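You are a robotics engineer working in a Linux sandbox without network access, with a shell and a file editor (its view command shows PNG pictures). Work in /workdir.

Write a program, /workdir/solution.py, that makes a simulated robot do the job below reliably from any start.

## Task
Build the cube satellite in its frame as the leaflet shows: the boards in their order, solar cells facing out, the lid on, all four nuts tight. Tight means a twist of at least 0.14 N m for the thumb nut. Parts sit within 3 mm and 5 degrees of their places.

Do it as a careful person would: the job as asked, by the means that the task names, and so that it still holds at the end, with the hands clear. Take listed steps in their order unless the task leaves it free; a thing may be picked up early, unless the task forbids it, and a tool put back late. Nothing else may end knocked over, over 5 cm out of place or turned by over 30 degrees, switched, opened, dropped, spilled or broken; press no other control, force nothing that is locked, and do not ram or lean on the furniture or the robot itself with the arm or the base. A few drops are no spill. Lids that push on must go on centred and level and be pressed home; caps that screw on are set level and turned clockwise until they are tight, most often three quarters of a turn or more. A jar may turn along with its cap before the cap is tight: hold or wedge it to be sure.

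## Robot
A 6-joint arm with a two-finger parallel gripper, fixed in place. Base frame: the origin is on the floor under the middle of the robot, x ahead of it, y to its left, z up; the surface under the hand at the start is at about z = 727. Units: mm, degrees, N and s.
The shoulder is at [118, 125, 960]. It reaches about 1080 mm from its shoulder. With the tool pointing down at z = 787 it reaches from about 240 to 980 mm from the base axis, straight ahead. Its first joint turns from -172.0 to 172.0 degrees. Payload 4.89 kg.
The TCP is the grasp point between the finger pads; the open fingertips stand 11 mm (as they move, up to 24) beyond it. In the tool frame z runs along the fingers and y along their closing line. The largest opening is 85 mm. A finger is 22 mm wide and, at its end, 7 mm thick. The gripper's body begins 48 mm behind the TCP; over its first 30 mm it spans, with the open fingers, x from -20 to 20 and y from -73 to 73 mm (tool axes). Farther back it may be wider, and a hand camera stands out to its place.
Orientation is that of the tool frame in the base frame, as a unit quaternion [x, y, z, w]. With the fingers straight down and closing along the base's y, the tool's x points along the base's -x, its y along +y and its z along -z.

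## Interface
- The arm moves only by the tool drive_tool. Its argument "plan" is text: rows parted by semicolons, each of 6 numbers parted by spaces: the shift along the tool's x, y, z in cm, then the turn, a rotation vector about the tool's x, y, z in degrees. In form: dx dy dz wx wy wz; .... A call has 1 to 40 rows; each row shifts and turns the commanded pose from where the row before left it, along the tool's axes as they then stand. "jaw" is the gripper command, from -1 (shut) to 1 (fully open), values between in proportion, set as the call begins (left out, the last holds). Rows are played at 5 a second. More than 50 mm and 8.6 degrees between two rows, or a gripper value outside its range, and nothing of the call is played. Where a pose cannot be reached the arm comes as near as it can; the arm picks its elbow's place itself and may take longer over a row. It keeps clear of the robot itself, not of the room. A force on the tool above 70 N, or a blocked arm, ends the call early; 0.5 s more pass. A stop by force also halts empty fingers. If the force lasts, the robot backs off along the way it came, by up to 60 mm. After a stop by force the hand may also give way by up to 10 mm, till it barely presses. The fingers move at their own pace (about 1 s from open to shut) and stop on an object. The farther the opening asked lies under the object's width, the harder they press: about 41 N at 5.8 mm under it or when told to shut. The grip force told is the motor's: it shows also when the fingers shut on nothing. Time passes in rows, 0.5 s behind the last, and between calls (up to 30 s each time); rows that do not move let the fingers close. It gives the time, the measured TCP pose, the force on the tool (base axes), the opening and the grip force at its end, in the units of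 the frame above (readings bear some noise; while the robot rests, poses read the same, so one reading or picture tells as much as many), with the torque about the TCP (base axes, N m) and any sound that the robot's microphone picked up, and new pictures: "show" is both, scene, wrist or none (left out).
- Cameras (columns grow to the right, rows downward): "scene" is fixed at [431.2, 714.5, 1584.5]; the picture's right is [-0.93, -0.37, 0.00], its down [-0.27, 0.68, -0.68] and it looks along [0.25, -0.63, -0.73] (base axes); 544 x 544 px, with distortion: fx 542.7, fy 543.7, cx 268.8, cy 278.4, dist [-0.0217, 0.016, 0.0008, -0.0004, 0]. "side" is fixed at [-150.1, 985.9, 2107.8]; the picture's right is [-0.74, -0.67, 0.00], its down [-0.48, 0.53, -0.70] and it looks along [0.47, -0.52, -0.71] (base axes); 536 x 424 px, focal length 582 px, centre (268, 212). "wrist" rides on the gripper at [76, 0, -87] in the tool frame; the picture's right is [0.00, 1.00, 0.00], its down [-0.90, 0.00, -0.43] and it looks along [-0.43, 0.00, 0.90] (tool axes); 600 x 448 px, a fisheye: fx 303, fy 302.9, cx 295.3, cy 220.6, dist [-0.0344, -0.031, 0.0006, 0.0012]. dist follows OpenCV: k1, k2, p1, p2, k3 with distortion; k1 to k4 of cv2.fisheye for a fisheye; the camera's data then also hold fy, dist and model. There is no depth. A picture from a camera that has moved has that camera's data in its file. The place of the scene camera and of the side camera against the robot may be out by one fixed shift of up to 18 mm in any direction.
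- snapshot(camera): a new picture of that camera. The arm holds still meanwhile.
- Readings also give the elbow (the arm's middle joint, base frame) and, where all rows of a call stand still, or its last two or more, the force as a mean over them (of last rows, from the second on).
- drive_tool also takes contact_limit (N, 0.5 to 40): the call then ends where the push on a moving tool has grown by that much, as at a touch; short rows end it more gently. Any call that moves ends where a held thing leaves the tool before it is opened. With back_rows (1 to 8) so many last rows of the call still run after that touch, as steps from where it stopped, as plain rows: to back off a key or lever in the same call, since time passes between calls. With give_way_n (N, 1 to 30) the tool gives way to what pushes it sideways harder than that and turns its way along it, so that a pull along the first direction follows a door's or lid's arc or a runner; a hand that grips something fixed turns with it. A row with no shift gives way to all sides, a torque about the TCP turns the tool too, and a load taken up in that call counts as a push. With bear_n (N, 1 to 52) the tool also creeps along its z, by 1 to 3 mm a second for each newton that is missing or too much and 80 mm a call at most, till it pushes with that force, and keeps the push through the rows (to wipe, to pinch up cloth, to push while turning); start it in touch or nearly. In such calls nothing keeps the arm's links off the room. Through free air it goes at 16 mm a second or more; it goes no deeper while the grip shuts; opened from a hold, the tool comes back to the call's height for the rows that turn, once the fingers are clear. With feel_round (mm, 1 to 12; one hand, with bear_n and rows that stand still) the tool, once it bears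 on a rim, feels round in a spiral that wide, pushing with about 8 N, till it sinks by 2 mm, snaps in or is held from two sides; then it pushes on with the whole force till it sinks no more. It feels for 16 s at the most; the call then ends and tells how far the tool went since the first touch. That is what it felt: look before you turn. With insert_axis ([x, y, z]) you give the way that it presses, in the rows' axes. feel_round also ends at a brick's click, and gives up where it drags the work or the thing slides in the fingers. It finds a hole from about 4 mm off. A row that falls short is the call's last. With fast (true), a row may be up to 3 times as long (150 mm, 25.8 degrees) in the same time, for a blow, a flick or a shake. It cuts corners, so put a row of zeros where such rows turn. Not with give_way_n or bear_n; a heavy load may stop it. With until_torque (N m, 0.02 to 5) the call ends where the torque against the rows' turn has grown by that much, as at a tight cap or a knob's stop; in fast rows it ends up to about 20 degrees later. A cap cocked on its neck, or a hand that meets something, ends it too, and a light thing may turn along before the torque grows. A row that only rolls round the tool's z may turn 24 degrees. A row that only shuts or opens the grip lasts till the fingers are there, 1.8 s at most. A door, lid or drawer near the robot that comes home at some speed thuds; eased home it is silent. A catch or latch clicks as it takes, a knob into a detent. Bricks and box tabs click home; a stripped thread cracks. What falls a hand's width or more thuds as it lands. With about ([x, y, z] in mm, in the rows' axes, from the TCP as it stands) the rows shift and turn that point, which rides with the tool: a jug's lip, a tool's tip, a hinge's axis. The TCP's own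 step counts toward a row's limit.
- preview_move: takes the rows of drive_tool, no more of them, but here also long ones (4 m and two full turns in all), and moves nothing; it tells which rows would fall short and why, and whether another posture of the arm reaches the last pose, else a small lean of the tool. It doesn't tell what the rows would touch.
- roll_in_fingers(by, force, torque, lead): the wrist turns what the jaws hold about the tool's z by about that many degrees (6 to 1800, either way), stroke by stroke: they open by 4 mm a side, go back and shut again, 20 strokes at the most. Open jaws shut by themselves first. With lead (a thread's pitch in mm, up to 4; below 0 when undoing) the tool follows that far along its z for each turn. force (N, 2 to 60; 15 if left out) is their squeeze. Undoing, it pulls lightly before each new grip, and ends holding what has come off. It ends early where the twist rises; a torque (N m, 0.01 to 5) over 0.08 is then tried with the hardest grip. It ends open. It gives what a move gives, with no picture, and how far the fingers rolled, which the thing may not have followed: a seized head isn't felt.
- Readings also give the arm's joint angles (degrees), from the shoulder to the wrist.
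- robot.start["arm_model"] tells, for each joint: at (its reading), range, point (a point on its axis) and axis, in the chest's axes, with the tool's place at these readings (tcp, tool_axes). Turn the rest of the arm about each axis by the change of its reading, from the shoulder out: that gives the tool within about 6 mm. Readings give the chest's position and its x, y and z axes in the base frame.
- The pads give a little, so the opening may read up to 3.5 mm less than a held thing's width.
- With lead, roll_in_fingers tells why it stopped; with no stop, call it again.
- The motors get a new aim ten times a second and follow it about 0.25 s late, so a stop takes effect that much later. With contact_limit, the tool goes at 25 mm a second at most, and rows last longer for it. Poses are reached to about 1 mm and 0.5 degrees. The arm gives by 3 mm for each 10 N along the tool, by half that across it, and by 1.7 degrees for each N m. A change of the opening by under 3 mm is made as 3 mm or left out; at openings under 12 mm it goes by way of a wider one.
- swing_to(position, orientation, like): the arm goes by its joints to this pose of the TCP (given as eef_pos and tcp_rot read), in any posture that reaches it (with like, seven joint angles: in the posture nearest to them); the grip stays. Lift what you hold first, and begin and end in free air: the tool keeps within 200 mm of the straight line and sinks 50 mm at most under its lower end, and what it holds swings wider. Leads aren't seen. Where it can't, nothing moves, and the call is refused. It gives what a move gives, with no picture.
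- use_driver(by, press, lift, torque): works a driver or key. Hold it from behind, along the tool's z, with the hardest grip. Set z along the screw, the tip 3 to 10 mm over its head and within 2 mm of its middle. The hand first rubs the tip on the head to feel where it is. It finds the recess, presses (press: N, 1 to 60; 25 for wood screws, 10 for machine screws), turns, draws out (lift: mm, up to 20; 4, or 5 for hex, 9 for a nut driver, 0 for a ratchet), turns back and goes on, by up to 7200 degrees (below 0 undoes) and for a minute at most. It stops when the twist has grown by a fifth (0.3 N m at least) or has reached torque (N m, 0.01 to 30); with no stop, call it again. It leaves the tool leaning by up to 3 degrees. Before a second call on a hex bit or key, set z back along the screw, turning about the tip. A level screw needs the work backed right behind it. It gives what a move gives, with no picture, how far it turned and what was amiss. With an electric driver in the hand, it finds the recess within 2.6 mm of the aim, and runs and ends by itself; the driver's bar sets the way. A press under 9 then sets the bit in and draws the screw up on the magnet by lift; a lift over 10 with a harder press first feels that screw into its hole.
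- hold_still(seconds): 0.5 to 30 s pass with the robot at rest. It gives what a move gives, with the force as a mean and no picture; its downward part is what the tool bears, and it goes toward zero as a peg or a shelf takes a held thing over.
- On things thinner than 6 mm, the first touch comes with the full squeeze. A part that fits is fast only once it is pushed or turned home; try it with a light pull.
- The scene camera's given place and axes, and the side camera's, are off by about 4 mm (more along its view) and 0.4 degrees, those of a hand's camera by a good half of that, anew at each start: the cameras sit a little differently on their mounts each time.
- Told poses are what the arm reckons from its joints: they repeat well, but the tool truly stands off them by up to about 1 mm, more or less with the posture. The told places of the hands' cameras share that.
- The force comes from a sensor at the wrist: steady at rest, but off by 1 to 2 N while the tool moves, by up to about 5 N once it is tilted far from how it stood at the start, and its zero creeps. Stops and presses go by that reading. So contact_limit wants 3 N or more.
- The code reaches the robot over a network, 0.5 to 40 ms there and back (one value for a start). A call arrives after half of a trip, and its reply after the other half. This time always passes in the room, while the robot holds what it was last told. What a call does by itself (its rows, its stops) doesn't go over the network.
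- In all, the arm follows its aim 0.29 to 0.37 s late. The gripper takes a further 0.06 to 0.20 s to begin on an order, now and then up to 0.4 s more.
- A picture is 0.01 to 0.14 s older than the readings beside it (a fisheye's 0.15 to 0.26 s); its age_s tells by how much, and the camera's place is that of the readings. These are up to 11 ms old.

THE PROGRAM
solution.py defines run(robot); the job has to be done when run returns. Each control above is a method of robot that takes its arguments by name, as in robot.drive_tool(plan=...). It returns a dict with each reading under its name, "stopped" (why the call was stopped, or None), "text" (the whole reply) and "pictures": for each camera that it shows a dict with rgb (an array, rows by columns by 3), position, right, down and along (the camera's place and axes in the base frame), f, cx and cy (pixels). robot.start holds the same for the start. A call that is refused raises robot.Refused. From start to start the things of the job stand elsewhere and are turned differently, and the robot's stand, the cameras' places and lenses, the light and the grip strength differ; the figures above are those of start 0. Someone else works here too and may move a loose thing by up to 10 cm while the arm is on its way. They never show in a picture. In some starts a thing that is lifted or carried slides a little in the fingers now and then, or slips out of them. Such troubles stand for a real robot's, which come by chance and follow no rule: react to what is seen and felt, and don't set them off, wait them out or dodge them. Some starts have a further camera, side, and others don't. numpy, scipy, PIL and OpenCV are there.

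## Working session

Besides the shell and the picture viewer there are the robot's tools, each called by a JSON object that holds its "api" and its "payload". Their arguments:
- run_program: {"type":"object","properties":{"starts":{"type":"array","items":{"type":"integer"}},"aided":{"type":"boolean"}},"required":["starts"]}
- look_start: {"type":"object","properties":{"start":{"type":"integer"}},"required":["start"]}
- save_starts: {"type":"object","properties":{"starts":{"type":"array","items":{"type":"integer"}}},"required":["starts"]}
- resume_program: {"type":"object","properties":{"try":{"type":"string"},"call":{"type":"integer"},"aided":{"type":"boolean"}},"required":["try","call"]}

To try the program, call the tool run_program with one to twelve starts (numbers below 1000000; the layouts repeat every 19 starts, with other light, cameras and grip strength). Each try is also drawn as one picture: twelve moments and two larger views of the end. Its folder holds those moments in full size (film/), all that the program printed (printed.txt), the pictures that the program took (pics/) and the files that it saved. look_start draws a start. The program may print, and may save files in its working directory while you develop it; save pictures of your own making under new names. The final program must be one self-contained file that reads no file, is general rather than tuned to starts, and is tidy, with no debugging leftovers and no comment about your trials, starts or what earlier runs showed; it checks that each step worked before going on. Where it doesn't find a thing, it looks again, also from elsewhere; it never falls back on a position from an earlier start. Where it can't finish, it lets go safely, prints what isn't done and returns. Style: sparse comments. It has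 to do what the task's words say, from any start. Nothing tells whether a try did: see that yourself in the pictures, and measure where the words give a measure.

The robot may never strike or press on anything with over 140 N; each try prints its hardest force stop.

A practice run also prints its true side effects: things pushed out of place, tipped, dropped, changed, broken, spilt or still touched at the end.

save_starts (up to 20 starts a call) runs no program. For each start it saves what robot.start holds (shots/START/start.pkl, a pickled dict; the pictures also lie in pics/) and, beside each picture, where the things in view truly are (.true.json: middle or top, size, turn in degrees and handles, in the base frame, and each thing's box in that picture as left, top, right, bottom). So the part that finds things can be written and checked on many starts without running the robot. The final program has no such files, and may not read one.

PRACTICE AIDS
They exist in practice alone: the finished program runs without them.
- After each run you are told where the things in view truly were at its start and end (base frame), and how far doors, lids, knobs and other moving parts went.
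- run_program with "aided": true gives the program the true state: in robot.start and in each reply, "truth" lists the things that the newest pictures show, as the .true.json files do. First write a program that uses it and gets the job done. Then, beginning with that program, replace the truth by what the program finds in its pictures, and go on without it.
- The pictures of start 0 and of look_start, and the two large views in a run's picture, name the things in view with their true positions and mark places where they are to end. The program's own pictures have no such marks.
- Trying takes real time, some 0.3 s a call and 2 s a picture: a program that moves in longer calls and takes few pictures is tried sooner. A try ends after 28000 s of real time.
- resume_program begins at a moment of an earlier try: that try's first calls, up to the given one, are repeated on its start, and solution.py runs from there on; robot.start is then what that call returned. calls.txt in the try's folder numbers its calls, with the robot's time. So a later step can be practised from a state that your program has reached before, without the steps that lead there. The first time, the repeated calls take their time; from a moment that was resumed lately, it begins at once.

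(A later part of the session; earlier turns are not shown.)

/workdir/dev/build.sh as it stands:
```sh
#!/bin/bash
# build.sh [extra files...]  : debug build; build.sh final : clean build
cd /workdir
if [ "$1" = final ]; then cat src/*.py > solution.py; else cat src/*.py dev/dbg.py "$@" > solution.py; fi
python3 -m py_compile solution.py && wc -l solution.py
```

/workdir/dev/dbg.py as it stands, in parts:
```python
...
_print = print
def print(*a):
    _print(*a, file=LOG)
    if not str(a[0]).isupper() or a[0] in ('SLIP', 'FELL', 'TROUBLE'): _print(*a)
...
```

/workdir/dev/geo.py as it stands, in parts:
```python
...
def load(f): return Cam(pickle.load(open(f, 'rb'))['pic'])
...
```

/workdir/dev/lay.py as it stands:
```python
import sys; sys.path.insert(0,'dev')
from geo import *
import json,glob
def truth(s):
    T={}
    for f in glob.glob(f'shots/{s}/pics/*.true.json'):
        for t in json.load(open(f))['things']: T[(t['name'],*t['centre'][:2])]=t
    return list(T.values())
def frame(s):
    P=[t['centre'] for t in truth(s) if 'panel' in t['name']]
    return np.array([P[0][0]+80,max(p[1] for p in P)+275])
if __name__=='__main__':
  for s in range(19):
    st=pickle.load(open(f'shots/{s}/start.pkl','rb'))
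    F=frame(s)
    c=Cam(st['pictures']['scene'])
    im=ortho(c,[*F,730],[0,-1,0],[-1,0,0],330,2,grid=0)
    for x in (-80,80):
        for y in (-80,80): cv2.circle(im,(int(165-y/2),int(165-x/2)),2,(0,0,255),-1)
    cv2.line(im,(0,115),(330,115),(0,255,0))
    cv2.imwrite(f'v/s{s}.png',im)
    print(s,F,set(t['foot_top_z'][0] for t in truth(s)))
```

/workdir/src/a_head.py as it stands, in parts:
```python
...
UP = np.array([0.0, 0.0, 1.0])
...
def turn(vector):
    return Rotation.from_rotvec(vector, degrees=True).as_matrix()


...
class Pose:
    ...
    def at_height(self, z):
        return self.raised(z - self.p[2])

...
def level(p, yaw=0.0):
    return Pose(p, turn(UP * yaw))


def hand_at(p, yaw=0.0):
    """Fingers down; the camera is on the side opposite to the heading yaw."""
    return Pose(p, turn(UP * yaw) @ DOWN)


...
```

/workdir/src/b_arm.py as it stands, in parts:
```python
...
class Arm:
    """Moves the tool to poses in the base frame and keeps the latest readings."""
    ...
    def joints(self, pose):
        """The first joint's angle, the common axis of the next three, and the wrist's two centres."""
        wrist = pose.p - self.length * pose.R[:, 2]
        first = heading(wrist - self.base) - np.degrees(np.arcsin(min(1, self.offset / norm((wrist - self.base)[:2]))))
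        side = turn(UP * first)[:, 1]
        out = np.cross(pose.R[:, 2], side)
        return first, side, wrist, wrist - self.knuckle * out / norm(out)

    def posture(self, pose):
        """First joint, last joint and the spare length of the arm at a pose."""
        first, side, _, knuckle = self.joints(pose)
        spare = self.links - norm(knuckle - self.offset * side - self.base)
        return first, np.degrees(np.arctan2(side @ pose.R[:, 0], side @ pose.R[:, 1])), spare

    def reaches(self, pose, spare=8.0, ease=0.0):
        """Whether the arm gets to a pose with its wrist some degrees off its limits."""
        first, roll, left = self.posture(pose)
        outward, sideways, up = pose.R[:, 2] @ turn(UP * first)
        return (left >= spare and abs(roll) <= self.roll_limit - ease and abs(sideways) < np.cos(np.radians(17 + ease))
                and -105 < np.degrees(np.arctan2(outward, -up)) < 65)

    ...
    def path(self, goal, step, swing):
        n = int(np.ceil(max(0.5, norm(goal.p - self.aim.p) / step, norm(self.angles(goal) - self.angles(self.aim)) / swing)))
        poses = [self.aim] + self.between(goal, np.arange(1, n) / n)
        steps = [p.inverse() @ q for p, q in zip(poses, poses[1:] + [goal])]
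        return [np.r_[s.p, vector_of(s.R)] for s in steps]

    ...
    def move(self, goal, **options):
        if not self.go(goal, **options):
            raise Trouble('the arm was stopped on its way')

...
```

```bash
cd /workdir && cat > dev/lg.sh <<'E'
#!/bin/bash
# lg.sh run_start pattern before after
grep -v -e '   PIC' -e look_round -e 'look>drive' -e HELD /workdir/runs/$1/log.txt | sed -e 's/ M \[[^]]*\]//' -e 's/  */ /g' -e 's/; the commanded.*//' -e 's/>drive//' | grep -m${5:-1} -B${3:-10} -A${4:-10} -E "$2" | cut -c1-${W:-190}
E
chmod +x dev/lg.sh; dev/lg.sh 030_start5 "gripped right" 26 12; echo; dev/lg.sh 030_start8 "gripped right" 10 1;  echo; dev/lg.sh 030_start4 "^GRIP 35" 3 12
```

```text
320.3 fit>take>drag>travel p [608.3 50.6 830. ] a [ -7.2 10.7 -125.5] F [0.9 0.2 0.3] w 60.3 g 0.1 
321.1 fit>take>drag>travel p [609.4 48.8 831.1] a [ -7. 9.9 -118.8] F [0.9 0.3 0.2] w 60.3 g 0.1 
322.0 fit>take>drag>travel p [609.8 47.5 830.9] a [ -6.7 9.2 -111.8] F [1.2 0.2 0.2] w 60.3 g 0.1 
322.8 fit>take>drag>travel p [610.6 46.3 830.9] a [ -5.8 8.6 -105.2] F [0.7 0.2 0.4] w 60.3 g 0.0 
323.7 fit>take>drag>travel p [611.5 45.1 830.6] a [ -5.4 8. -98.3] F [ 0.7 -0.1 0.3] w 60.3 g 0.1 
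324.5 fit>take>drag>travel p [612.4 43.6 830.9] a [ -5.2 7.5 -91.6] F [ 0.7 -0.1 0.4] w 60.3 g 0.1 
327.4 fit>take>drag>travel p [622.2 28. 825.5] a [ 0.1 -0.1 -10.7] F [ 0.1 -0.4 -0.3] w 60.3 g 0.1 
328.4 fit>take>drag>travel p [622.4 27.9 761.8] a [ 0.1 -0. -10.9] F [ 0.3 -0.4 0.2] w 60.3 g 0.1 
330.1 fit>take>drag>lower p [622.6 28. 748.6] a [ 0.1 -0. -10.9] F [ 0.1 -0.5 1.4] w 60.3 g 0.5 stopped in row 5: the force on the tool changed by as much as was asked
331.9 fit>take>drag p [584.1 39.7 748.4] a [ -0. -0.1 -10.9] F [ 1.5 -0.7 2.7] w 60.3 g 0.2 
333.8 fit>take>drag p [545.3 39.7 748.2] a [ -0. -0.1 -10.8] F [ 1.6 -0.6 3.3] w 60.3 g 0.7 
335.6 fit>take>drag p [504.9 39.4 748.4] a [ -0.1 0.2 -10.9] F [ 1.6 -0.7 3.6] w 60.3 g 1.0 
337.5 fit>take>drag p [465.1 40. 748.6] a [ 0. -0. -10.9] F [ 1.4 -0.6 2.7] w 60.3 g 0.8 
338.9 fit>take>drag p [445.4 29.6 748.3] a [ 0. -0. -10.9] F [1.3 0.3 2.9] w 60.3 g 0.5 
340.6 fit>take>drag p [444.4 30. 787.3] a [ -0.1 0.1 -10.9] F [ 0.4 -0.7 -0.7] w 60.3 g 0.1 
EXAMINE solar panel 0.65 [-319. 61. 3.] 1
FOUND solar panel [-318.9 61. 2.9] 179 -60
GRIP None [10. 0. 88.] 90
368.6 fit>take>pick>travel>rise p [468. 42.6 832.6] a [ -7.2 13.1 -150.7] F [ 0.8 0.1 -0.2] w 85.2 g 0.1 
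371.1 fit>take>pick>travel p [422.9 22.1 853. ] a [ 14.8 -26.3 -189. ] F [-1.7 -1.7 -1.2] w 24.3 g 0.0 out of reach, approached as far as the arm can
371.9 fit>take>pick>travel p [422.9 22.1 853. ] a [ 14.8 -26.2 -189. ] F [-1.6 -1.7 -1. ] w 24.3 g 0.0 out of reach, approached as far as the arm can
372.8 fit>take>pick>settle p [422.9 22.1 853. ] a [ 14.8 -26.2 -189. ] F [-1.4 -1.7 -1.2] w 24.3 g 0.0 out of reach, approached as far as the arm can
373.6 fit>take>pick>settle p [422. 21.5 853.1] a [ 14.8 -26.2 -189. ] F [-1.7 -1.7 -0.9] w 24.3 g 0.1 out of reach, approached as far as the arm can
374.5 fit>take>pick>settle p [422.1 21.5 853.2] a [ 14.8 -26.2 -189. ] F [-1.5 -1.7 -0.9] w 24.3 g 0.0 out of reach, approached as far as the arm can
375.4 fit>take>pick>lower p [422.1 21.5 853.2] a [ 14.8 -26.2 -189. ] F [-1.7 -1.7 -1. ] w 24.3 g 0.0 out of reach, approached as far as the arm can
376.6 fit>take>pick>grip p [422.1 21.5 853.2] a [ 14.8 -26.2 -189. ] F [-1.6 -1.8 -1. ] w 0.0 g 20.7 
Trouble: the solar panel isn't gripped right.
377.9 recover>let_go>grip p [422.1 21.5 853.2] a [ 14.8 -26.2 -189. ] F [-1.6 -1.8 -1. ] w 24.0 g 0.0 
379.3 recover>let_go p [402. 10.4 891.6] a [ 14.8 -26.3 -189. ] F [-1.8 -1.3 -1.7] w 24.0 g 0.0 
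380.4 recover>search>rise p [401.5 10.8 966.7] a [ 14.8 -26.3 -189. ] F [-2.1 -1.6 -1.3] w 24.0 g 0.0 
STRAYS solar panel [(0.51, -305, 65, 33), (0.39, -116, -277, 47), (0.28, -70, -11, 65), (0.41, -21, 112, 110)]
EXAMINE solar panel 0.65 [-319. 61. 3.] 2
FOUND solar panel [-318.7 61. 2.8] 179 -61
GRIP None [10. 0. 88.] 90
420.6 fit>take>pick>travel p [427.6 23.2 866.5] a [ 16.1 -28.8 -108.7] F [-2.1 -1.6 -0.9] w 24.3 g 0.1 out of reach, approached as far as the arm can
421.5 fit>take>pick>travel p [427.7 23.2 866.7] a [ 16.1 -28.6 -108.7] F [-2.1 -1.5 -1. ] w 24.3 g 0.1 out of reach, approached as far as the arm can
422.3 fit>take>pick>settle p [427.7 23.2 866.7] a [ 16.1 -28.6 -108.7] F [-2.1 -1.6 -1. ] w 24.3 g 0.2 out of reach, approached as far as the arm can
423.2 fit>take>pick>settle p [427.7 23.2 866.7] a [ 16.1 -28.6 -108.7] F [-2.1 -1.7 -1.1] w 24.3 g 0.1 out of reach, approached as far as the arm can
424.0 fit>take>pick>settle p [427.7 23.2 866.7] a [ 16.1 -28.6 -108.7] F [-2.1 -1.6 -0.9] w 24.3 g 0.0 out of reach, approached as far as the arm can

EXAMINE solar panel 0.75 [-316. -60. 3.] 1
FOUND solar panel [-315.6 -60.1 2.8] 180 -26
GRIP None [30. 0. 88.] 90
466.9 fit>take>pick>travel>rise p [465.6 75. 832.8] a [ -8.5 12.4 -146.2] F [ 1.3 0.3 -0.3] w 85.1 g 0.2 
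471.4 fit>take>pick>travel p [388.1 -3.1 878.1] a [ 76.6 -36.2 -31.4] F [-0.1 -0.7 2. ] w 24.3 g 0.1 
472.3 fit>take>pick>travel p [383.6 -7.2 880.4] a [ 81. -38.9 -25.1] F [ 0. -1.5 1.8] w 24.3 g 0.0 
473.9 fit>take>pick>travel p [384. -6.9 741.9] a [ 81.2 -38.9 -25. ] F [-0.3 -0.9 1.5] w 24.3 g 0.1 out of reach, approached as far as the arm can
474.8 fit>take>pick>settle p [384.1 -6.9 742.2] a [ 81. -38.9 -25.1] F [-0.4 -0.7 1.9] w 24.3 g 0.0 out of reach, approached as far as the arm can
475.7 fit>take>pick>lower p [384.1 -6.9 742.2] a [ 81. -38.9 -25.1] F [-0.2 -1. 1.8] w 24.3 g 0.1 out of reach, approached as far as the arm can
477.0 fit>take>pick>grip p [384.1 -6.9 742.2] a [ 81. -38.9 -25.1] F [-0.3 -1. 1.9] w 0.0 g 22.9 
Trouble: the solar panel isn't gripped right.
478.3 recover>let_go>grip p [384.1 -6.9 742.2] a [ 81. -38.9 -25.1] F [-0.3 -1. 1.9] w 24.0 g 0.1 
```

View /workdir/runs/030_start4/film.png

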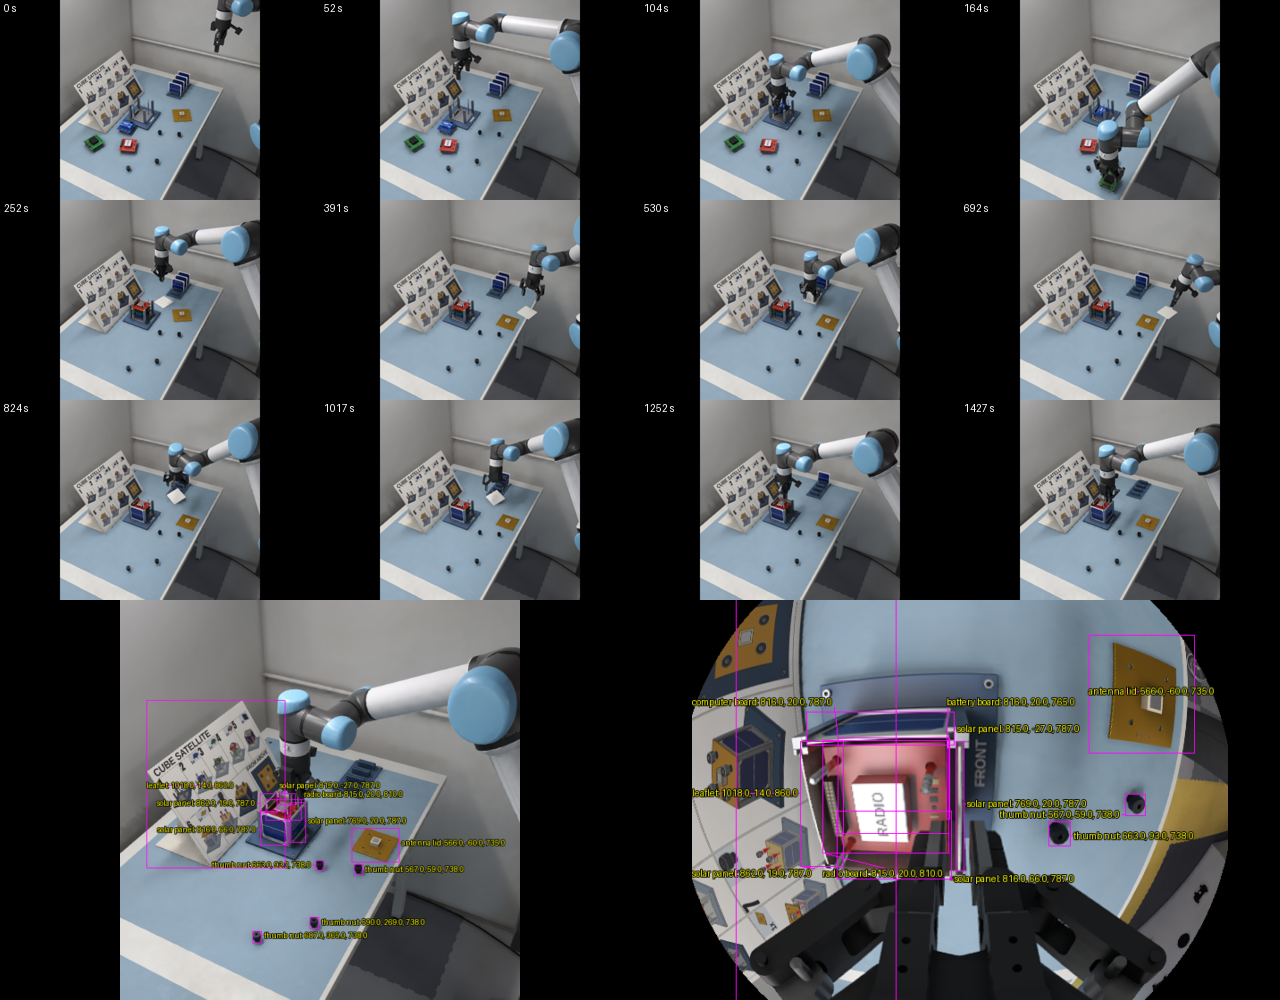

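```bash
cd /workdir && cat > dev/p1.py <<'E'
def run(robot):
    arm = Arm(robot); rng = np.random.default_rng(1); out = []
    _print(robot.start['arm_model'])
    arm.move(hand_at([550, -100, 1000], 0))
    home = arm.aim
    for n in range(420):
        p = np.array([rng.uniform(380, 620), rng.uniform(-480, 480), rng.uniform(722, 900) if n % 3 == 0 else 730])
        h, tilt, flip = rng.uniform(-100, 100), (90 if n % 2 else rng.uniform(0, 100)), rng.choice([-90, 90]) if n % 2 else rng.uniform(-180, 180)
        goal = level(p, h) @ Pose(R=turn([0, -tilt, 0])) @ hand_at([0, 0, 0], flip)
        if not arm.reaches(goal, 8): continue
        arm.aim = home
        rows = arm.path(goal.at_height(900), 60, 10)
        arm.aim = goal.at_height(900)
        rows += arm.path(goal, 40, 10)
        plan = '; '.join(' '.join(f'{v:.4f}' for v in row / [10, 10, 10, 1, 1, 1]) for row in rows)
        try: r = robot.preview_move(plan=plan)
        except robot.Refused as e: r = dict(text='REFUSED ' + str(e))
        out.append((goal.p, goal.R, len(rows), r))
        if len(out) < 4: _print(r)
    pickle.dump(out, open('prev.pkl', 'wb'))
E
dev/build.sh dev/p1.py; W=220 dev/lg.sh 030_start6 "force on the tool (was|is)|70 N|above" 8 8 2
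```

```text
1781 solution.py
```

{"api": "run_program", "payload": {"starts": [8], "aided": true}}

```text
start 8: the program ran to its end; ended at 5 s after 240 calls; force stops 0; side effects: none; picture: runs/031_start8/film.png
truly, at the start (base frame, mm): battery board middle [676.0, 550.0, 749.0], turned 114.0 degrees; computer board middle [603.0, 387.0, 747.0], turned -95.0 degrees; radio board middle [673.0, 271.0, 746.0], turned -89.0 degrees; solar panel middle [685.0, -155.0, 776.0], turned 180.0 degrees; solar panel middle [685.0, -201.0, 776.0], turned 180.0 degrees; solar panel middle [685.0, -249.0, 776.0], turned 180.0 degrees; solar panel middle [685.0, -295.0, 776.0], turned 180.0 degrees; antenna lid middle [543.0, -45.0, 735.0], turned 83.0 degrees; thumb nut middle [584.0, 160.0, 738.0], turned -39.0 degrees; thumb nut middle [851.0, 311.0, 738.0], turned 91.0 degrees; thumb nut middle [635.0, -34.0, 738.0], turned -152.0 degrees; thumb nut middle [626.0, 169.0, 738.0], turned 154.0 degrees
truly, at the end (base frame, mm): battery board middle [676.0, 550.0, 749.0], turned 114.0 degrees; computer board middle [603.0, 387.0, 747.0], turned -95.0 degrees; radio board middle [673.0, 271.0, 746.0], turned -89.0 degrees; solar panel middle [685.0, -155.0, 776.0], turned 180.0 degrees; solar panel middle [685.0, -201.0, 776.0], turned 180.0 degrees; solar panel middle [685.0, -249.0, 776.0], turned 180.0 degrees; solar panel middle [685.0, -295.0, 776.0], turned 180.0 degrees; antenna lid middle [543.0, -45.0, 735.0], turned 83.0 degrees; thumb nut middle [584.0, 160.0, 738.0], turned -39.0 degrees; thumb nut middle [851.0, 311.0, 738.0], turned 91.0 degrees; thumb nut middle [635.0, -34.0, 738.0], turned -152.0 degrees; thumb nut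 middle [626.0, 169.0, 738.0], turned 154.0 degrees
tenna lid', 'centre': [543.0, -45.0, 735.0], 'size': [102.0, 102.0, 17.0], 'yaw': 83.0, 'tilt': 0, 'foot_top_z': [727.0, 744.0]}, {'name': 'thumb nut', 'centre': [584.0, 160.0, 738.0], 'size': [19.0, 19.0, 22.0], 'yaw': -39.0, 'tilt': 0, 'foot_top_z': [727.0, 749.0]}, {'name': 'thumb nut', 'centre': [851.0, 311.0, 738.0], 'size': [19.0, 19.0, 22.0], 'yaw': 91.0, 'tilt': 0, 'foot_top_z': [727.0, 749.0]}, {'name': 'thumb nut', 'centre': [635.0, -34.0, 738.0], 'size': [19.0, 19.0, 22.0], 'yaw': -152.0, 'tilt': 0, 'foot_top_z': [727.0, 749.0]}, {'name': 'thumb nut', 'centre': [626.0, 169.0, 738.0], 'size': [19.0, 19.0, 22.0], 'yaw': 154.0, 'tilt': 0, 'foot_top_z': [727.0, 749.0]}], 'pictures': {}}
{'stopped': None, 'text': 'every row is in reach', 'every row is in reach': '', 'truth': [{'name': 'battery board', 'centre': [676.0, 550.0, 749.0], 'size': [78.0, 78.0, 44.0], 'yaw': 114.0, 'tilt': 0, 'foot_top_z': [727.0, 770.0]}, {'name': 'computer board', 'centre': [603.0, 387.0, 747.0], 'size': [78.0, 78.0, 40.0], 'yaw': -95.0, 'tilt': 0, 'foot_top_z': [727.0, 767.0]}, {'name': 'radio board', 'centre': [673.0, 271.0, 746.0], 'size': [78.0, 78.0, 39.0], 'yaw': -89.0, 'tilt': 0, 'foot_top_z': [727.0, 766.0]}, {'name': 'solar panel', 'centre': [685.0, -155.0, 776.0], 'size': [86.0, 3.0, 89.0], 'yaw': 180.0, 'tilt': 1, 'foot_top_z': [732.0, 821.0]}, {'name': 'solar panel', 'centre': [685.0, -201.0, 776.0], 'size': [86.0, 3.0, 89.0], 'yaw': 180.0, 'tilt': 1, 'foot_top_z': [732.0, 821.0]}, {'name': 'solar panel', 'centre': [685.0, -249.0, 776.0], 'size': [86.0, 3.0, 89.0], 'yaw': 180.0, 'tilt': 1, 'foot_top_z': [732.0, 821.0]}, {'name': 'solar panel', 'centre': [685.0, -295.0, 776.0], 'size': [86.0, 3.0, 89.0], 'yaw': 180.0, 'tilt':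 1, 'foot_top_z': [732.0, 821.0]}, {'name': 'antenna lid', 'centre': [543.0, -45.0, 735.0], 'size': [102.0, 102.0, 17.0], 'yaw': 83.0, 'tilt': 0, 'foot_top_z': [727.0, 744.0]}, {'name': 'thumb nut', 'centre': [584.0, 160.0, 738.0], 'size': [19.0, 19.0, 22.0], 'yaw': -39.0, 'tilt': 0, 'foot_top_z': [727.0, 749.0]}, {'name': 'thumb nut', 'centre': [851.0, 311.0, 738.0], 'size': [19.0, 19.0, 22.0], 'yaw': 91.0, 'tilt': 0, 'foot_top_z': [727.0, 749.0]}, {'name': 'thumb nut', 'centre': [635.0, -34.0, 738.0], 'size': [19.0, 19.0, 22.0], 'yaw': -152.0, 'tilt': 0, 'foot_top_z': [727.0, 749.0]}, {'name': 'thumb nut', 'centre': [626.0, 169.0, 738.0], 'size': [19.0, 19.0, 22.0], 'yaw': 154.0, 'tilt': 0, 'foot_top_z': [727.0, 749.0]}], 'pictures': {}}
```

```bash
cd /workdir && cat > dev/p2.py <<'E'
import sys; sys.path.insert(0,'dev')
from load import *
import re,collections
st=pickle.load(open('shots/8/start.pkl','rb'))
class R: start=st
arm=Arm(R); print(st['arm_model']['range'], st['arm_model']['at'])
D=pickle.load(open(sys.argv[1],'rb'))
rows=[]
for p,Rm,n,r in D:
    pose=Pose(p,Rm); first,side,wrist,kn=arm.joints(pose); f,roll,spare=arm.posture(pose)
    o,s,u=Rm[:,2]@turn(UP*first)
    w1=kn-arm.offset*side-arm.base; rad=w1@turn(UP*first)[:,0]
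    rows.append((r['text'],n,p.round(),round(first),round(roll),round(arm.links-spare),round(rad),round(w1[2]),round(np.degrees(np.arctan2(o,-u))),round(np.degrees(np.arcsin(s)))))
print(collections.Counter(re.sub(r'[-\d.]+','#',r[0])[:200] for r in rows).most_common(12))
print('first roll dist rad height pitch side')
bad=[r for r in rows if 'every row' not in r[0]]
for r in sorted(bad,key=lambda r:r[5])[:60]: print(r[1:], re.sub(r'\s+',' ',r[0])[:90])
print(len(bad),len(rows))
for r in sorted([r for r in rows if r not in bad] if 0 else [r for r in rows if 'every row' in r[0]],key=lambda r:r[5])[:14]: print('ok',r[1:])
E
python3 dev/p2.py runs/031_start8/prev.pkl | sed 's/array//'
```

```text
[[-170.0, 170.0], [-95.0, 112.0], [0.0, 0.0], [2.0, 164.0], [-66.0, 273.0], [-170.0, 170.0], [-175.0, 175.0]] [2.02, 2.57, 0.0, 90.24, 92.78, 89.96, 2.03]
[('every row is in reach', 211), ("would fall short: row #, #, #, #, #, #, #, #, #, # (row #: the arm would meet the robot's body; short by # mm and # degrees; no clear posture reaches the last pose from here; it does with the tool tur", 4), ("would fall short: row #, #, #, #, #, #, #, #, # (row #: the arm would meet the robot's body; short by # mm and # degrees; no clear posture reaches the last pose from here; it does with the tool turned", 3), ("would fall short: row # (row #: the arm would meet the robot's body; short by # mm and # degrees; no clear posture reaches the last pose from here; it does with the tool turned by [#, #, #] degrees ab", 3), ("would fall short: row #, #, #, # (row #: the arm would meet the robot's body; short by # mm and # degrees; no clear posture reaches the last pose from here; it does with the tool turned by [#, #, #] d", 2), ("would fall short: row #, #, # (row #: the arm would meet the robot's body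; short by # mm and # degrees; no clear posture reaches the last pose from here; it does with the tool turned by [#, #, #] degr", 2), ("would fall short: row #, #, #, #, #, #, #, # (row #: the arm would meet the robot's body; short by # mm and # degrees; no clear posture reaches the last pose from here; it does with the tool turned by", 1), ("would fall short: row #, #, #, #, #, #, #, #, #, #, #, #, #, # (row #: the arm would meet the robot's body; short by # mm and # degrees; no clear posture reaches the last pose from here; it does with ", 1), ("would fall short: row # (row #: the arm would meet the robot's body; short by # mm and # degrees; another posture of the arm reaches the last pose)", 1), ("would fall short: row #, #, #, #, #, #, #, #, #, #, #, #, #, #, #, # (row #: the arm would meet the robot's body; short by # mm and # degrees; no clear posture reaches the last pose from here; it does", 1), ("would fall short: row #, #, #, #, #, #, #, #, #, #, #, #, # (row #: the arm would meet the robot's body; short by # mm and # degrees; no clear posture reaches the last pose from here; it does with the", 1), ("would fall short: row #, #, #, #, #, #, #, #, # (row #: the arm would meet the robot's body; short by # mm and # degrees; another posture of the arm reaches the last pose)", 1)]
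first roll dist rad height pitch side
(20, ([415.,  47., 730.]), -76, 23, 94, 25, -91, -40, 66) would fall short: row 11, 12, 13, 14, 15, 16, 17, 18, 19, 20 (row 11: the arm would meet t
(22, ([393.,  79., 730.]), -71, 83, 99, -43, -89, -9, 58) would fall short: row 13, 14, 15, 16, 17, 18, 19, 20, 21, 22 (row 13: the arm would meet t
(15, ([ 403., -119.,  730.]), -128, -149, 126, -3, -126, -88, 60) would fall short: row 6, 7, 8, 9, 10, 11, 12, 13, 14, 15 (row 6: the arm would meet the ro
(18, ([389., -70., 730.]), -125, -90, 133, 0, -130, -90, 57) would fall short: row 8, 9, 10, 11, 12, 13, 14, 15, 16, 17, 18 (row 8: the arm would meet 
(9, ([482.,  34., 800.]), -39, -16, 137, 125, -57, 32, 41) would fall short: row 6, 7, 8, 9 (row 6: the arm would meet the robot's body; short by 11.
(16, ([382., 140., 730.]), -74, -90, 146, 68, -130, -90, 62) would fall short: row 8, 9, 10, 11, 12, 13, 14, 15, 16 (row 8: the arm would meet the robo
(33, ([ 393., -110.,  730.]), -105, 90, 185, 131, -130, -90, 63) would fall short: row 18, 19, 20, 21, 22, 23, 24, 25, 26, 27, 28, 29, 30, 31, 32, 33 (row 
(30, ([ 400., -272.,  730.]), -81, 167, 188, 155, -105, 25, 40) would fall short: row 30 (row 30: the arm would meet the robot's body; short by 35.0 mm an
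(17, ([437., 133., 730.]), -7, 96, 208, 105, -179, 56, 10) would fall short: row 10, 11, 12, 13, 14, 15, 16, 17 (row 10: the arm would meet the robot
(16, ([434., -31., 722.]), -76, -90, 255, 215, -137, -90, 66) would fall short: row 15, 16 (row 15: the arm would meet the robot's body; short by 12.0 m
(15, ([430.,  59., 730.]), -61, -90, 270, 237, -130, -90, 64) would fall short: row 15 (row 15: the arm would meet the robot's body; short by 35.0 mm an
(11, ([413.,  54., 824.]), 24, 92, 282, 281, -23, -22, -70) would fall short: row 8, 9, 10, 11 (row 8: the arm would meet the robot's body; short by 2
(10, ([ 490., -326.,  730.]), -66, -72, 296, 272, -117, 35, 30) would fall short: row 10 (row 10: the arm would meet the robot's body; short by 16.0 mm an
(15, ([451., -28., 730.]), -68, -90, 307, 278, -130, -90, 64) would fall short: row 15 (row 15: the arm would meet the robot's body; short by 24.0 mm an
(15, ([ 459., -360.,  730.]), -83, -1, 329, 268, -191, 29, 66) would fall short: row 13, 14, 15 (row 13: the arm would meet the robot's body; short by 6.
(19, ([ 440., -374.,  730.]), -88, 65, 388, 274, -276, 58, 72) would fall short: row 15, 16, 17, 18, 19 (row 15: the arm would meet the robot's body; sho
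(13, ([513.,  62., 730.]), 18, 72, 497, 488, -91, -59, -64) would fall short: row 7, 8, 9, 10, 11, 12, 13 (row 7: the arm would meet the robot's body;
(24, ([535., 429., 730.]), 51, -146, 556, 510, -221, 31, -73) would fall short: row 16, 17, 18, 19, 20, 21, 22, 23, 24 (row 16: the arm would meet the r
(15, ([426., 290., 730.]), 50, 90, 562, 546, -130, -90, -69) would fall short: row 8, 9, 10, 11, 12, 13, 14, 15 (row 8: the arm would meet the robot's 
(10, ([532., 307., 888.]), 42, 60, 602, 600, 54, -68, -69) would fall short: row 8, 9, 10 (row 8: the arm would meet the robot's body; short by 35.0 
(24, ([604., 115., 801.]), 22, -90, 630, 627, -59, -90, -71) would fall short: row 15, 16, 17, 18, 19, 20, 21, 22, 23, 24 (row 15: the arm would meet t
(26, ([607., 168., 730.]), 26, -90, 674, 661, -130, -90, -67) would fall short: row 16, 17, 18, 19, 20, 21, 22, 23, 24, 25, 26 (row 16: the arm would me
(15, ([550., 338., 730.]), 43, 90, 696, 683, -130, -90, -67) would fall short: row 7, 8, 9, 10, 11, 12, 13, 14, 15 (row 7: the arm would meet the robot
(29, ([427., 476., 730.]), 61, -90, 699, 686, -130, -90, -68) would fall short: row 16, 17, 18, 19, 20, 21, 22, 23, 24, 25, 26, 27, 28, 29 (row 16: the 
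(15, ([464., 455., 730.]), 55, 90, 741, 730, -130, -90, -59) would fall short: row 7, 8, 9, 10, 11, 12, 13, 14, 15 (row 7: the arm would meet the robot
(15, ([484., 461., 730.]), 53, 90, 769, 758, -130, -90, -56) would fall short: row 10, 11, 12 (row 10: the arm would meet the robot's body; short by 23
(28, ([575., 460., 730.]), 50, -90, 778, 767, -130, -90, -70) would fall short: row 16, 17, 18, 19, 20, 21, 22, 23, 24, 25, 26, 27, 28 (row 16: the arm 
(14, ([603., 345., 776.]), 37, 90, 799, 794, -83, -90, -51) would fall short: row 10, 11, 12, 13, 14 (row 10: the arm would meet the robot's body; sho
28 239
ok (27, ([ 420., -181.,  730.]), -69, 150, 171, 163, -52, 10, 35)
ok (25, ([ 432., -143.,  730.]), -47, 146, 183, 178, -45, 22, 9)
ok (12, ([ 419., -146.,  737.]), -68, -122, 192, 191, -19, -6, 36)
ok (13, ([ 431., -202.,  730.]), -71, -136, 198, 191, -53, 7, 38)
ok (15, ([486., -58., 730.]), -48, -134, 199, 190, -60, 12, 37)
ok (12, ([461., -60., 730.]), -22, 30, 202, 187, -76, 31, -10)
ok (12, ([533., 123., 862.]), -21, 82, 202, 202, -10, 38, 39)
ok (10, ([463., 165., 759.]), 5, -42, 209, 204, -48, 32, -2)
ok (16, ([384.,  98., 730.]), -6, 94, 210, 209, 12, 0, 0)
ok (10, ([395.,   4., 730.]), -37, 5, 216, 215, 17, -12, 17)
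ok (20, ([540., 152., 841.]), -19, 165, 219, 210, -60, 44, 43)
ok (9, ([400., 341., 875.]), 7, 21, 223, 219, 43, 21, 43)
ok (14, ([431.,  92., 819.]), -12, 91, 225, 209, 82, 8, 8)
ok (24, ([ 437., -121.,  730.]), -40, 143, 236, 236, -3, 7, 4)
```

```bash
cd /workdir && python3 - <<'E'
import pickle
for p,R,n,r in pickle.load(open('runs/031_start8/prev.pkl','rb')):
    if n==15 and 'row 10, 11, 12 (' in r['text']: print(r['text'], list(r)[:4])
E
grep -o 'stopped in row [0-9]*: .*' runs/030_start6/log.txt | sed 's/row [0-9]*//' | cut -c1-100 | sort | uniq -c; grep -E '^(FOUND|GRIP|DRAG|EDGE|EXAMINE|FELL|Trouble|STEP|STRAYS|GAP)' runs/030_start6/log.txt | tail -n +14 | cut -c1-200 | head -70
```

```text
would fall short: row 10, 11, 12 (row 10: the arm would meet the robot's body; short by 23.0 mm and 4.0 degrees; another posture of the arm reaches the last pose) ['stopped', 'text', 'would fall short', 'truth']
      3 stopped in : the arm was blocked (forearm on something outside); the commanded pose i
      5 stopped in : the arm was blocked (forearm on something outside); the commanded pose i out of reach, 
      1 stopped in : the arm was blocked (hand on something outside); the commanded pose is n
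     15 stopped in : the force on the tool changed by as much as was asked; the commanded pos
      1 stopped in : the force on the tool passed its limit at 73 N (the readings are from a
      1 stopped in : the force on the tool passed its limit at 73 N (the readings are from af
FOUND solar panel [ -79.8 -274.4   49.4] 90 1
GRIP None [ 0.  0. 88.] 180
FELL solar panel [([31.0, -141.0, 5.0], 92)]
Trouble: dropped on purpose.
STRAYS solar panel [(0.85, 31, -141, 6), (0.51, 130, 32, 86), (0.48, 122, -55, 43), (0.54, 126, -15, 105), (0.37, -64, -303, 102), (0.35, 152, -282, 40), (0.21, -44, -146, -11), (0.29, 20, -13, 75)]
EXAMINE solar panel 0.85 [  31. -141.    5.] 2
FOUND solar panel [  31.6 -141.1    5.2] 177 -68
EDGE -335.50743773660827 [-1.4 -0.4  1.3]
DRAG [[32.0, -141.0, 0.0], [-319.0, -331.0, 0.0]] 74 0 173
EXAMINE solar panel 0.37 [-355. -358.   30.] 47
STRAYS solar panel [(0.3, -134, -378, 120), (0.31, -72, -299, 91), (0.28, -58, -305, 34)]
EXAMINE solar panel 0.37 [-355. -347.   31.] 48
FOUND solar panel [ -79.1 -319.6   49.4] 90 0
GRIP None [ 0.  0. 88.] 180
GAP solar panel -0.26
STEP 4 left panel 439.3
FOUND solar panel [ -79.9 -370.1   49.6] 90 0
GRIP None [ 0.  0. 88.] 180
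FELL solar panel [([64.0, -323.0, 2.0], 90), ([-65.0, -276.0, 50.0], 0)]
Trouble: dropped on purpose.
STRAYS solar panel [(0.83, 64, -323, 2), (0.51, 114, -52, 91), (0.55, 119, -119, 43), (0.52, 116, -52, 93), (0.47, 176, -278, 51), (0.32, -69, -273, 54), (0.3, 54, -75, 176), (0.41, -77, -406, 57)]
EXAMINE solar panel 0.85 [  64. -323.    2.] 1
FOUND solar panel [  64.3 -323.3    2.9] 179 -68
DRAG [[64.0, -323.0, 0.0], [-322.0, 389.0, 0.0]] 146 -90 149
Trouble: a move was refused (row 13 steps farther than a row can; nothing moved).
EXAMINE solar panel 0.85 [  65. -323.    2.] 1
FOUND solar panel [  64.3 -323.3    2.8] 179 -68
DRAG [[64.0, -323.0, 0.0], [-322.0, 389.0, 0.0]] 146 -90 149
Trouble: a move was refused (row 13 steps farther than a row can; nothing moved).
EXAMINE solar panel 0.85 [  65. -323.    2.] 2
FOUND solar panel [  64.2 -323.2    3. ] 179 -68
DRAG [[64.0, -323.0, 0.0], [-322.0, 389.0, 0.0]] 146 -90 149
Trouble: a move was refused (row 13 steps farther than a row can; nothing moved).
EXAMINE solar panel 0.85 [  64. -323.    2.] 2
FOUND solar panel [  64.4 -323.5    2.8] 179 -68
DRAG [[64.0, -323.0, 0.0], [-322.0, 389.0, 0.0]] 146 -90 149
Trouble: a move was refused (row 13 steps farther than a row can; nothing moved).
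EXAMINE solar panel 0.85 [  64. -323.    2.] 1
FOUND solar panel [  64.3 -323.2    2.8] 179 -68
DRAG [[64.0, -323.0, 0.0], [-322.0, 389.0, 0.0]] 146 -90 149
Trouble: a move was refused (row 13 steps farther than a row can; nothing moved).
EXAMINE solar panel 0.85 [  64. -323.    2.] 2
FOUND solar panel [  64.2 -323.1    2.9] 179 -68
DRAG [[64.0, -323.0, 0.0], [-322.0, 389.0, 0.0]] 146 -90 149
Trouble: a move was refused (row 13 steps farther than a row can; nothing moved).
EXAMINE solar panel 0.85 [  64. -323.    2.] 1
FOUND solar panel [  64.1 -323.2    3. ] 179 -68
DRAG [[64.0, -323.0, 0.0], [-322.0, 389.0, 0.0]] 146 -90 149
Trouble: a move was refused (row 13 steps farther than a row can; nothing moved).
EXAMINE solar panel 0.85 [  64. -323.    2.] 1
FOUND solar panel [  64.1 -323.3    2.6] 179 -68
DRAG [[64.0, -323.0, 0.0], [-322.0, 389.0, 0.0]] 146 -90 149
Trouble: a move was refused (row 13 steps farther than a row can; nothing moved).
EXAMINE solar panel 0.85 [  65. -323.    2.] 2
FOUND solar panel [  64.2 -323.2    2.8] 179 -68
DRAG [[64.0, -323.0, 0.0], [-322.0, 389.0, 0.0]] 146 -90 149
Trouble: a move was refused (row 14 steps farther than a row can; nothing moved).
```

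View /workdir/runs/030_start6/film.png

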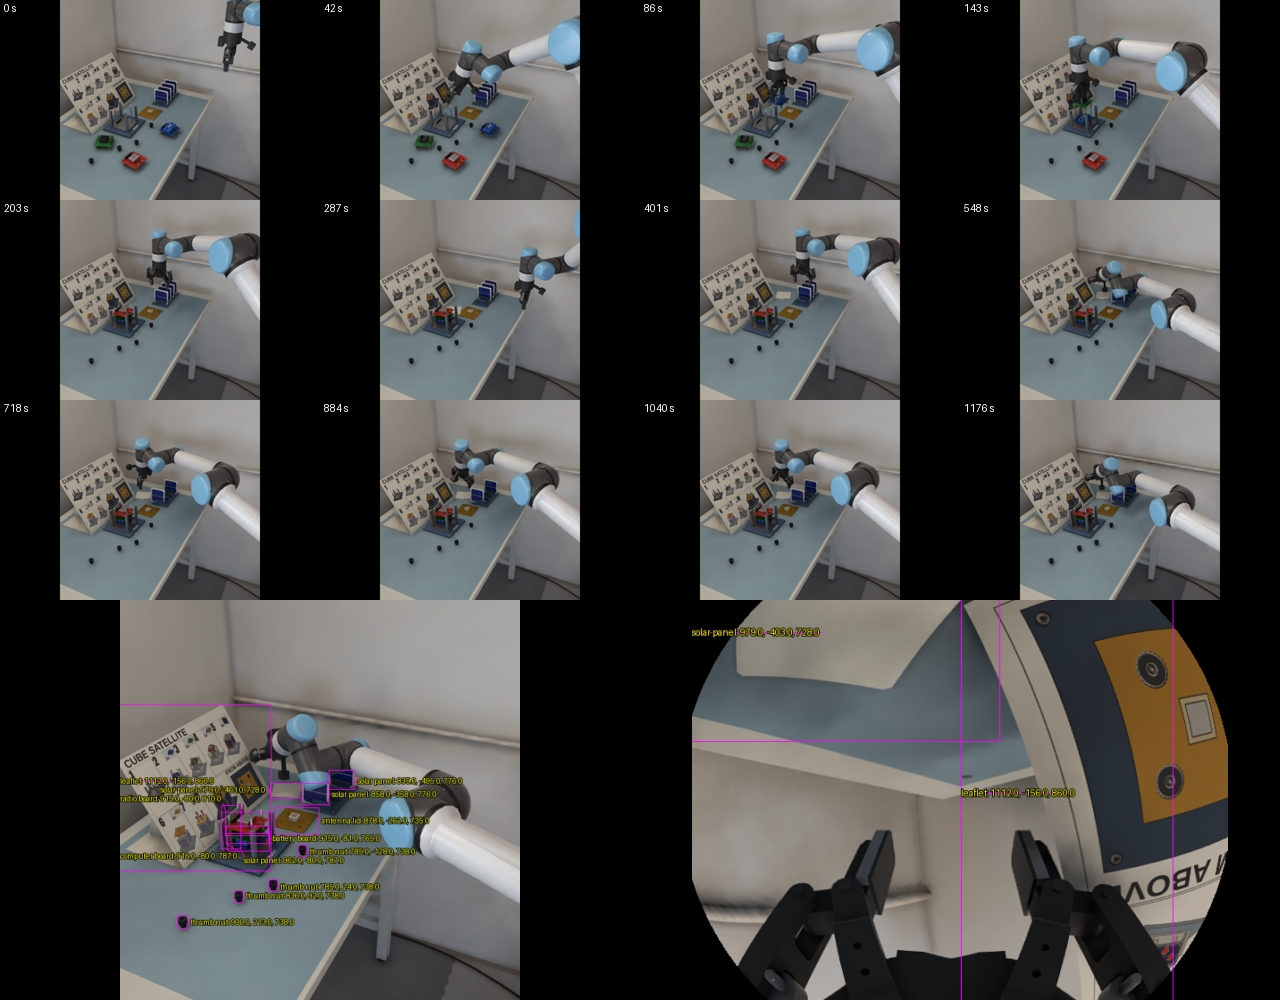

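```bash
cd /workdir && W=200 dev/lg.sh 030_start6 "^DRAG" 0 45 | grep -v 'travel p'; W=200 dev/lg.sh 030_start6 "^DRAG" 0 45 2 | tail -46 | head -36
```

```text
DRAG [[32.0, -141.0, 0.0], [-319.0, -331.0, 0.0]] 74 0 173
286.7 fit>take>drag>travel>rise p [ 560.1 -281.3 830.9] a [-0. 0.1 0.3] F [-0.3 0.1 0.4] w 0.0 g 27.2 
292.2 fit>take>drag>lower p [ 946.5 -222. 751.3] a [ 0. -0. -7.6] F [-0.2 -0.1 1.5] w 60.0 g 0.1 stopped in row 6: the force on the tool changed by as much as was asked
294.0 fit>take>drag p [ 945.2 -259. 751.3] a [-0.4 -1.2 -7.6] F [-0.1 1.8 4.4] w 60.4 g 0.8 
295.9 fit>take>drag p [ 943.9 -299.9 751.7] a [-1.3 -3.1 -7.2] F [-0.2 1.6 5. ] w 60.4 g 1.3 
297.7 fit>take>drag p [ 946.7 -339.1 752. ] a [-4.1 -6.7 -7.2] F [-0.7 0.2 1.1] w 60.0 g 0.0 
299.5 fit>take>drag p [ 958.5 -377. 753.3] a [ -7. -11.8 -7.6] F [-0.8 1.3 3.4] w 60.4 g 0.9 
301.6 fit>take>drag p [ 974.5 -414.9 756.6] a [-12.6 -20.3 -7.5] F [-0.4 1. 2.2] w 60.0 g 0.6 
303.4 fit>take>drag p [ 976.3 -441.8 765.6] a [-20.2 -22.9 -11.7] F [-2.7 27.9 4.9] w 60.0 g 0.0 
305.4 fit>take>drag p [ 980.2 -453.5 783.5] a [-24.2 -31. -11.1] F [-1.5 68.7 2. ] w 60.0 g 0.0 
306.2 fit>take>drag p [ 978.8 -453.4 786. ] a [-28.3 -28.2 -17.3] F [-0.3 16.4 4.8] w 60.0 g 0.0 stopped in row 2: the force on the tool passed its limit at 73 N (the readings are from af
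308.7 fit>take>drag p [ 971.9 -461.8 791.2] a [-31.5 -25.6 -20. ] F [-5.8 14.2 3.2] w 60.0 g 0.1 stopped in row 10: the force on the tool passed its limit at 73 N (the readings are from a
313.3 fit>take>drag p [ 897.3 -580.7 792.4] a [-14.1 -20.3 -1.9] F [0. 0.5 1.4] w 60.0 g 0.1 
315.4 fit>take>drag p [ 855.1 -578.5 784.1] a [-11.1 -11.2 -7.8] F [0.8 0.4 1.3] w 60.0 g 0.1 
317.3 fit>take>drag p [ 815.4 -580.1 777.5] a [-5.5 -5.5 -7.4] F [-0.6 0. 0.5] w 60.0 g 0.1 
319.1 fit>take>drag p [ 776.4 -581.1 770.4] a [-0.4 -0.9 -7.3] F [0.1 0. 1.1] w 60.0 g 0.0 
321.0 fit>take>drag p [ 736.6 -576.6 765.2] a [-0.3 0.4 -7.3] F [0.2 0. 1.5] w 60.0 g 0.1 
323.2 fit>take>drag p [ 699.4 -540.9 758.6] a [ 0.3 -0.1 -7.8] F [-0.4 -0.6 0.2] w 60.0 g 0.1 
325.2 fit>take>drag p [ 682.7 -501. 751.5] a [-0.5 0. -7.3] F [-0.5 -0.1 0.8] w 60.0 g 0.1 
327.5 fit>take>drag p [ 646. -461.6 745.6] a [ 0. 0.1 -7.5] F [ 0.3 -0.6 3.6] w 60.4 g 0.5 
330.3 fit>take>drag p [ 594.3 -411.9 745.6] a [ 0.1 -0.5 -7.2] F [ 1.3 -2. 4.3] w 60.4 g 1.1 
332.0 fit>take>drag p [ 594.5 -411.3 784.5] a [ 0.5 -0.1 -7.2] F [-0.4 -0.2 0.9] w 60.0 g 0.0 
EXAMINE solar panel 0.37 [-355. -358. 30.] 47
360.5 fit>take>find>search>rise p [ 621.1 -412.6 966.1] a [ 0.6 14.9 -183.7] F [-0.4 -0.4 0.6] w 85.2 g 0.0 
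STRAYS solar panel [(0.3, -134, -378, 120), (0.31, -72, -299, 91), (0.28, -58, -305, 34)]
EXAMINE solar panel 0.37 [-355. -347. 31.] 48
FOUND solar panel [ -79.1 -319.6 49.4] 90 0
GRIP None [ 0. 0. 88.] 180
405.1 fit>take>pick>settle p [ 835.8 -399.7 864.3] a [ 0. -0.1 -0. ] F [ 0. -0.1 1.3] w 24.0 g 0.0 
408.2 fit>take>pick>lower p [ 835.7 -399.5 819.9] a [ 0. -0.1 -0. ] F [ 0.1 -0.4 1. ] w 24.0 g 0.0 
409.6 fit>take>pick>grip p [ 835.6 -400.6 820.2] a [-0.5 -0.1 0. ] F [-0.3 -1.7 1. ] w 2.7 g 28.7 
410.7 fit>enter>carry>travel>rise p [ 835.9 -399.9 847.3] a [ 0.1 -0.1 0. ] F [0. 0.2 0. ] w 2.7 g 28.6 
416.0 fit>enter>settle p [955.8 -78.7 957.9] a [ -0.5 -2.6 -89.6] F [ 0. -0.2 1.4] w 2.7 g 28.7 
416.9 fit>enter>settle p [956.3 -79.5 957.4] a [ -0.4 -2.5 -89.5] F [-0.9 -0.8 1.3] w 2.7 g 28.8 
419.7 fit>enter>lower p [959.7 -79.5 916.3] a [ -0.2 -0.9 -89.7] F [ 0.6 -0.6 0.7] w 2.7 g 28.6 
ENTER solar panel [-0.1 0.3 85.1] 0.1 -4.9
421.8 fit>enter>engaged p [961.7 -79.4 916. ] a [ -0.4 -0.6 -89.8] F [-1.7 -0.5 1.2] w 2.7 g 28.4 
423.0 fit>enter>engaged p [958.9 -79.2 915.6] a [ -0.4 -1.1 -89.9] F [ 2.4 -1.2 -1.2] w 2.7 g 28.3 
425.1 fit>enter>engaged p [960.3 -79.1 915.5] a [ -0.4 -0.6 -89.8] F [-1.2 -1.1 0.3] w 2.7 g 29.2 
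DRAG [[64.0, -323.0, 0.0], [-322.0, 389.0, 0.0]] 146 -90 149
532.4 fit>take>drag>travel p [ 973.2 -400.8 827.1] a [-11.2 -17.4 -31.6] F [-0.7 0.2 1.1] w 60.0 g 0.0 
533.4 fit>take>drag>travel p [ 973.7 -400.2 762.5] a [-10.8 -17.9 -31.5] F [-0.8 0.3 1.2] w 60.0 g 0.0 
534.8 fit>take>drag>lower p [ 973.3 -399.8 756.2] a [-11. -17.7 -31.7] F [-0.9 1.4 0.9] w 60.0 g 0.2 stopped in row 4: the force on the tool changed by as much as was asked
536.4 fit>take>drag p [ 993.9 -416.7 767.8] a [-17.6 -26.3 -34.3] F [-0.9 11.9 5.7] w 60.0 g 0.2 
539.1 fit>take>drag p [1015.7 -427.7 796.1] a [-34.3 -56.1 -34.5] F [ 2.6 6.7 33.1] w 60.0 g 0.1 
540.7 fit>take>drag p [1033.5 -430.4 801. ] a [-34.5 -59.7 -34.6] F [ 0.5 -1.6 9.5] w 60.0 g 0.0 stopped in row 6: the arm was blocked (forearm on something outside)
542.3 fit>take>drag p [1044.1 -430.2 803.6] a [-25.5 -45.9 -34.6] F [-1.3 0.7 1.9] w 60.0 g 0.0 out of reach, approached as far as the arm can
543.1 fit>take>drag p [1044.9 -429.7 803.2] a [-25.7 -46.5 -34.7] F [-1.5 0.8 2.1] w 60.0 g 0.1 out of reach, approached as far as the arm can
544.0 fit>take>drag p [1045.8 -430. 803. ] a [-26.8 -48. -34.7] F [-1.7 1.1 2.5] w 60.0 g 0.0 out of reach, approached as far as the arm can
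544.8 fit>take>drag p [1045.6 -429.3 802.9] a [-26.4 -47.9 -34.8] F [-1.1 0.9 1.8] w 60.0 g 0.0 out of reach, approached as far as the arm can
545.7 fit>take>drag p [1046.3 -428.7 803.1] a [-26.4 -47.9 -34.8] F [-1.2 1.1 2.5] w 60.0 g 0.0 out of reach, approached as far as the arm can
546.5 fit>take>drag p [1046. -427.7 803. ] a [-26.6 -47. -35.3] F [-1.4 0.6 2.3] w 60.0 g 0.0 out of reach, approached as far as the arm can
547.4 fit>take>drag p [1046.6 -426.5 803.2] a [-26.2 -46.7 -35.5] F [-1.6 1. 1.9] w 60.0 g 0.1 out of reach, approached as far as the arm can
548.2 fit>take>drag p [1046.8 -424.2 803.5] a [-25.9 -46.1 -35.4] F [-1.2 0.9 2.2] w 60.0 g 0.0 out of reach, approached as far as the arm can
549.0 fit>take>drag p [1046.5 -419. 804.5] a [-25.7 -44. -36. ] F [-1.3 0.8 2.4] w 60.0 g 0.0 out of reach, approached as far as the arm can
549.9 fit>take>drag p [1046.7 -417.8 804.3] a [-25.4 -43.4 -35.9] F [-1. 0. 1.7] w 60.0 g 0.1 out of reach, approached as far as the arm can
Trouble: a move was refused (row 13 steps farther than a row can; nothing moved).
551.5 recover>let_go>grip p [1046.7 -417.8 804.4] a [-25.4 -43.3 -36. ] F [-0.9 -0.1 1.6] w 70.0 g 0.0 
552.7 recover>let_go p [1017.4 -400.5 833.6] a [-25.5 -43.3 -36. ] F [-0.9 0.9 2.4] w 70.0 g 0.0 
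EXAMINE solar panel 0.85 [ 65. -323. 2.] 1
FOUND solar panel [ 64.3 -323.3 2.8] 179 -68
DRAG [[64.0, -323.0, 0.0], [-322.0, 389.0, 0.0]] 146 -90 149
602.3 fit>take>drag>travel>rise p [ 949.7 -403.5 835.7] a [ 0.2 -17.1 105.7] F [-1.2 0.7 1.1] w 84.8 g 0.0 
604.5 fit>take>drag>travel p [ 960. -402. 835.8] a [ -4.6 -17.4 44.1] F [-1.3 0.3 0.6] w 60.0 g 0.1 
605.4 fit>take>drag>travel p [ 961.5 -402.5 835.4] a [ -5.3 -17.4 37.5] F [-1.5 0.2 0.8] w 60.0 g 0.1 
606.3 fit>take>drag>travel p [ 962.3 -401.8 834.6] a [ -5.7 -17.5 30.3] F [-0.4 -0.3 0.6] w 60.0 g 0.1 
607.1 fit>take>drag>travel p [ 964.1 -400.9 834.7] a [ -6.5 -17.3 23.6] F [-0.1 0.6 1.6] w 60.0 g 0.2 
608.1 fit>take>drag>travel p [ 965.3 -401.7 834.3] a [ -7.1 -17.6 16.7] F [-1.2 0.1 0.9] w 60.0 g 0.1 
608.9 fit>take>drag>travel p [ 966.2 -400.8 833.8] a [ -7.4 -17.6 9.8] F [-0.7 -0.3 0.8] w 60.0 g 0.1 
609.8 fit>take>drag>travel p [ 967.2 -401.2 833.3] a [ -8. -17.6 2.9] F [-0.2 0.5 0.8] w 60.0 g 0.1 
610.6 fit>take>drag>travel p [ 968.3 -400.9 831.6] a [ -8.9 -17.8 -3.8] F [-0.9 0.7 1.4] w 60.0 g 0.0 
611.5 fit>take>drag>travel p [ 969.9 -400. 831.4] a [ -9.3 -17.7 -10.8] F [-0.9 0.5 1.1] w 60.0 g 0.0 
612.4 fit>take>drag>travel p [ 970.4 -400.4 829.7] a [ -9.7 -17.5 -17.5] F [-0.3 0.5 1.1] w 60.0 g 0.0 
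613.2 fit>take>drag>travel p [ 972. -399.7 828.6] a [-10.1 -17.6 -24.4] F [-0.3 -0.1 1.1] w 60.0 g 0.0 
614.2 fit>take>drag>travel p [ 973.5 -400.2 827.8] a [-11. -17.7 -31.7] F [-0.4 0.3 0.7] w 60.0 g 0.0 
```

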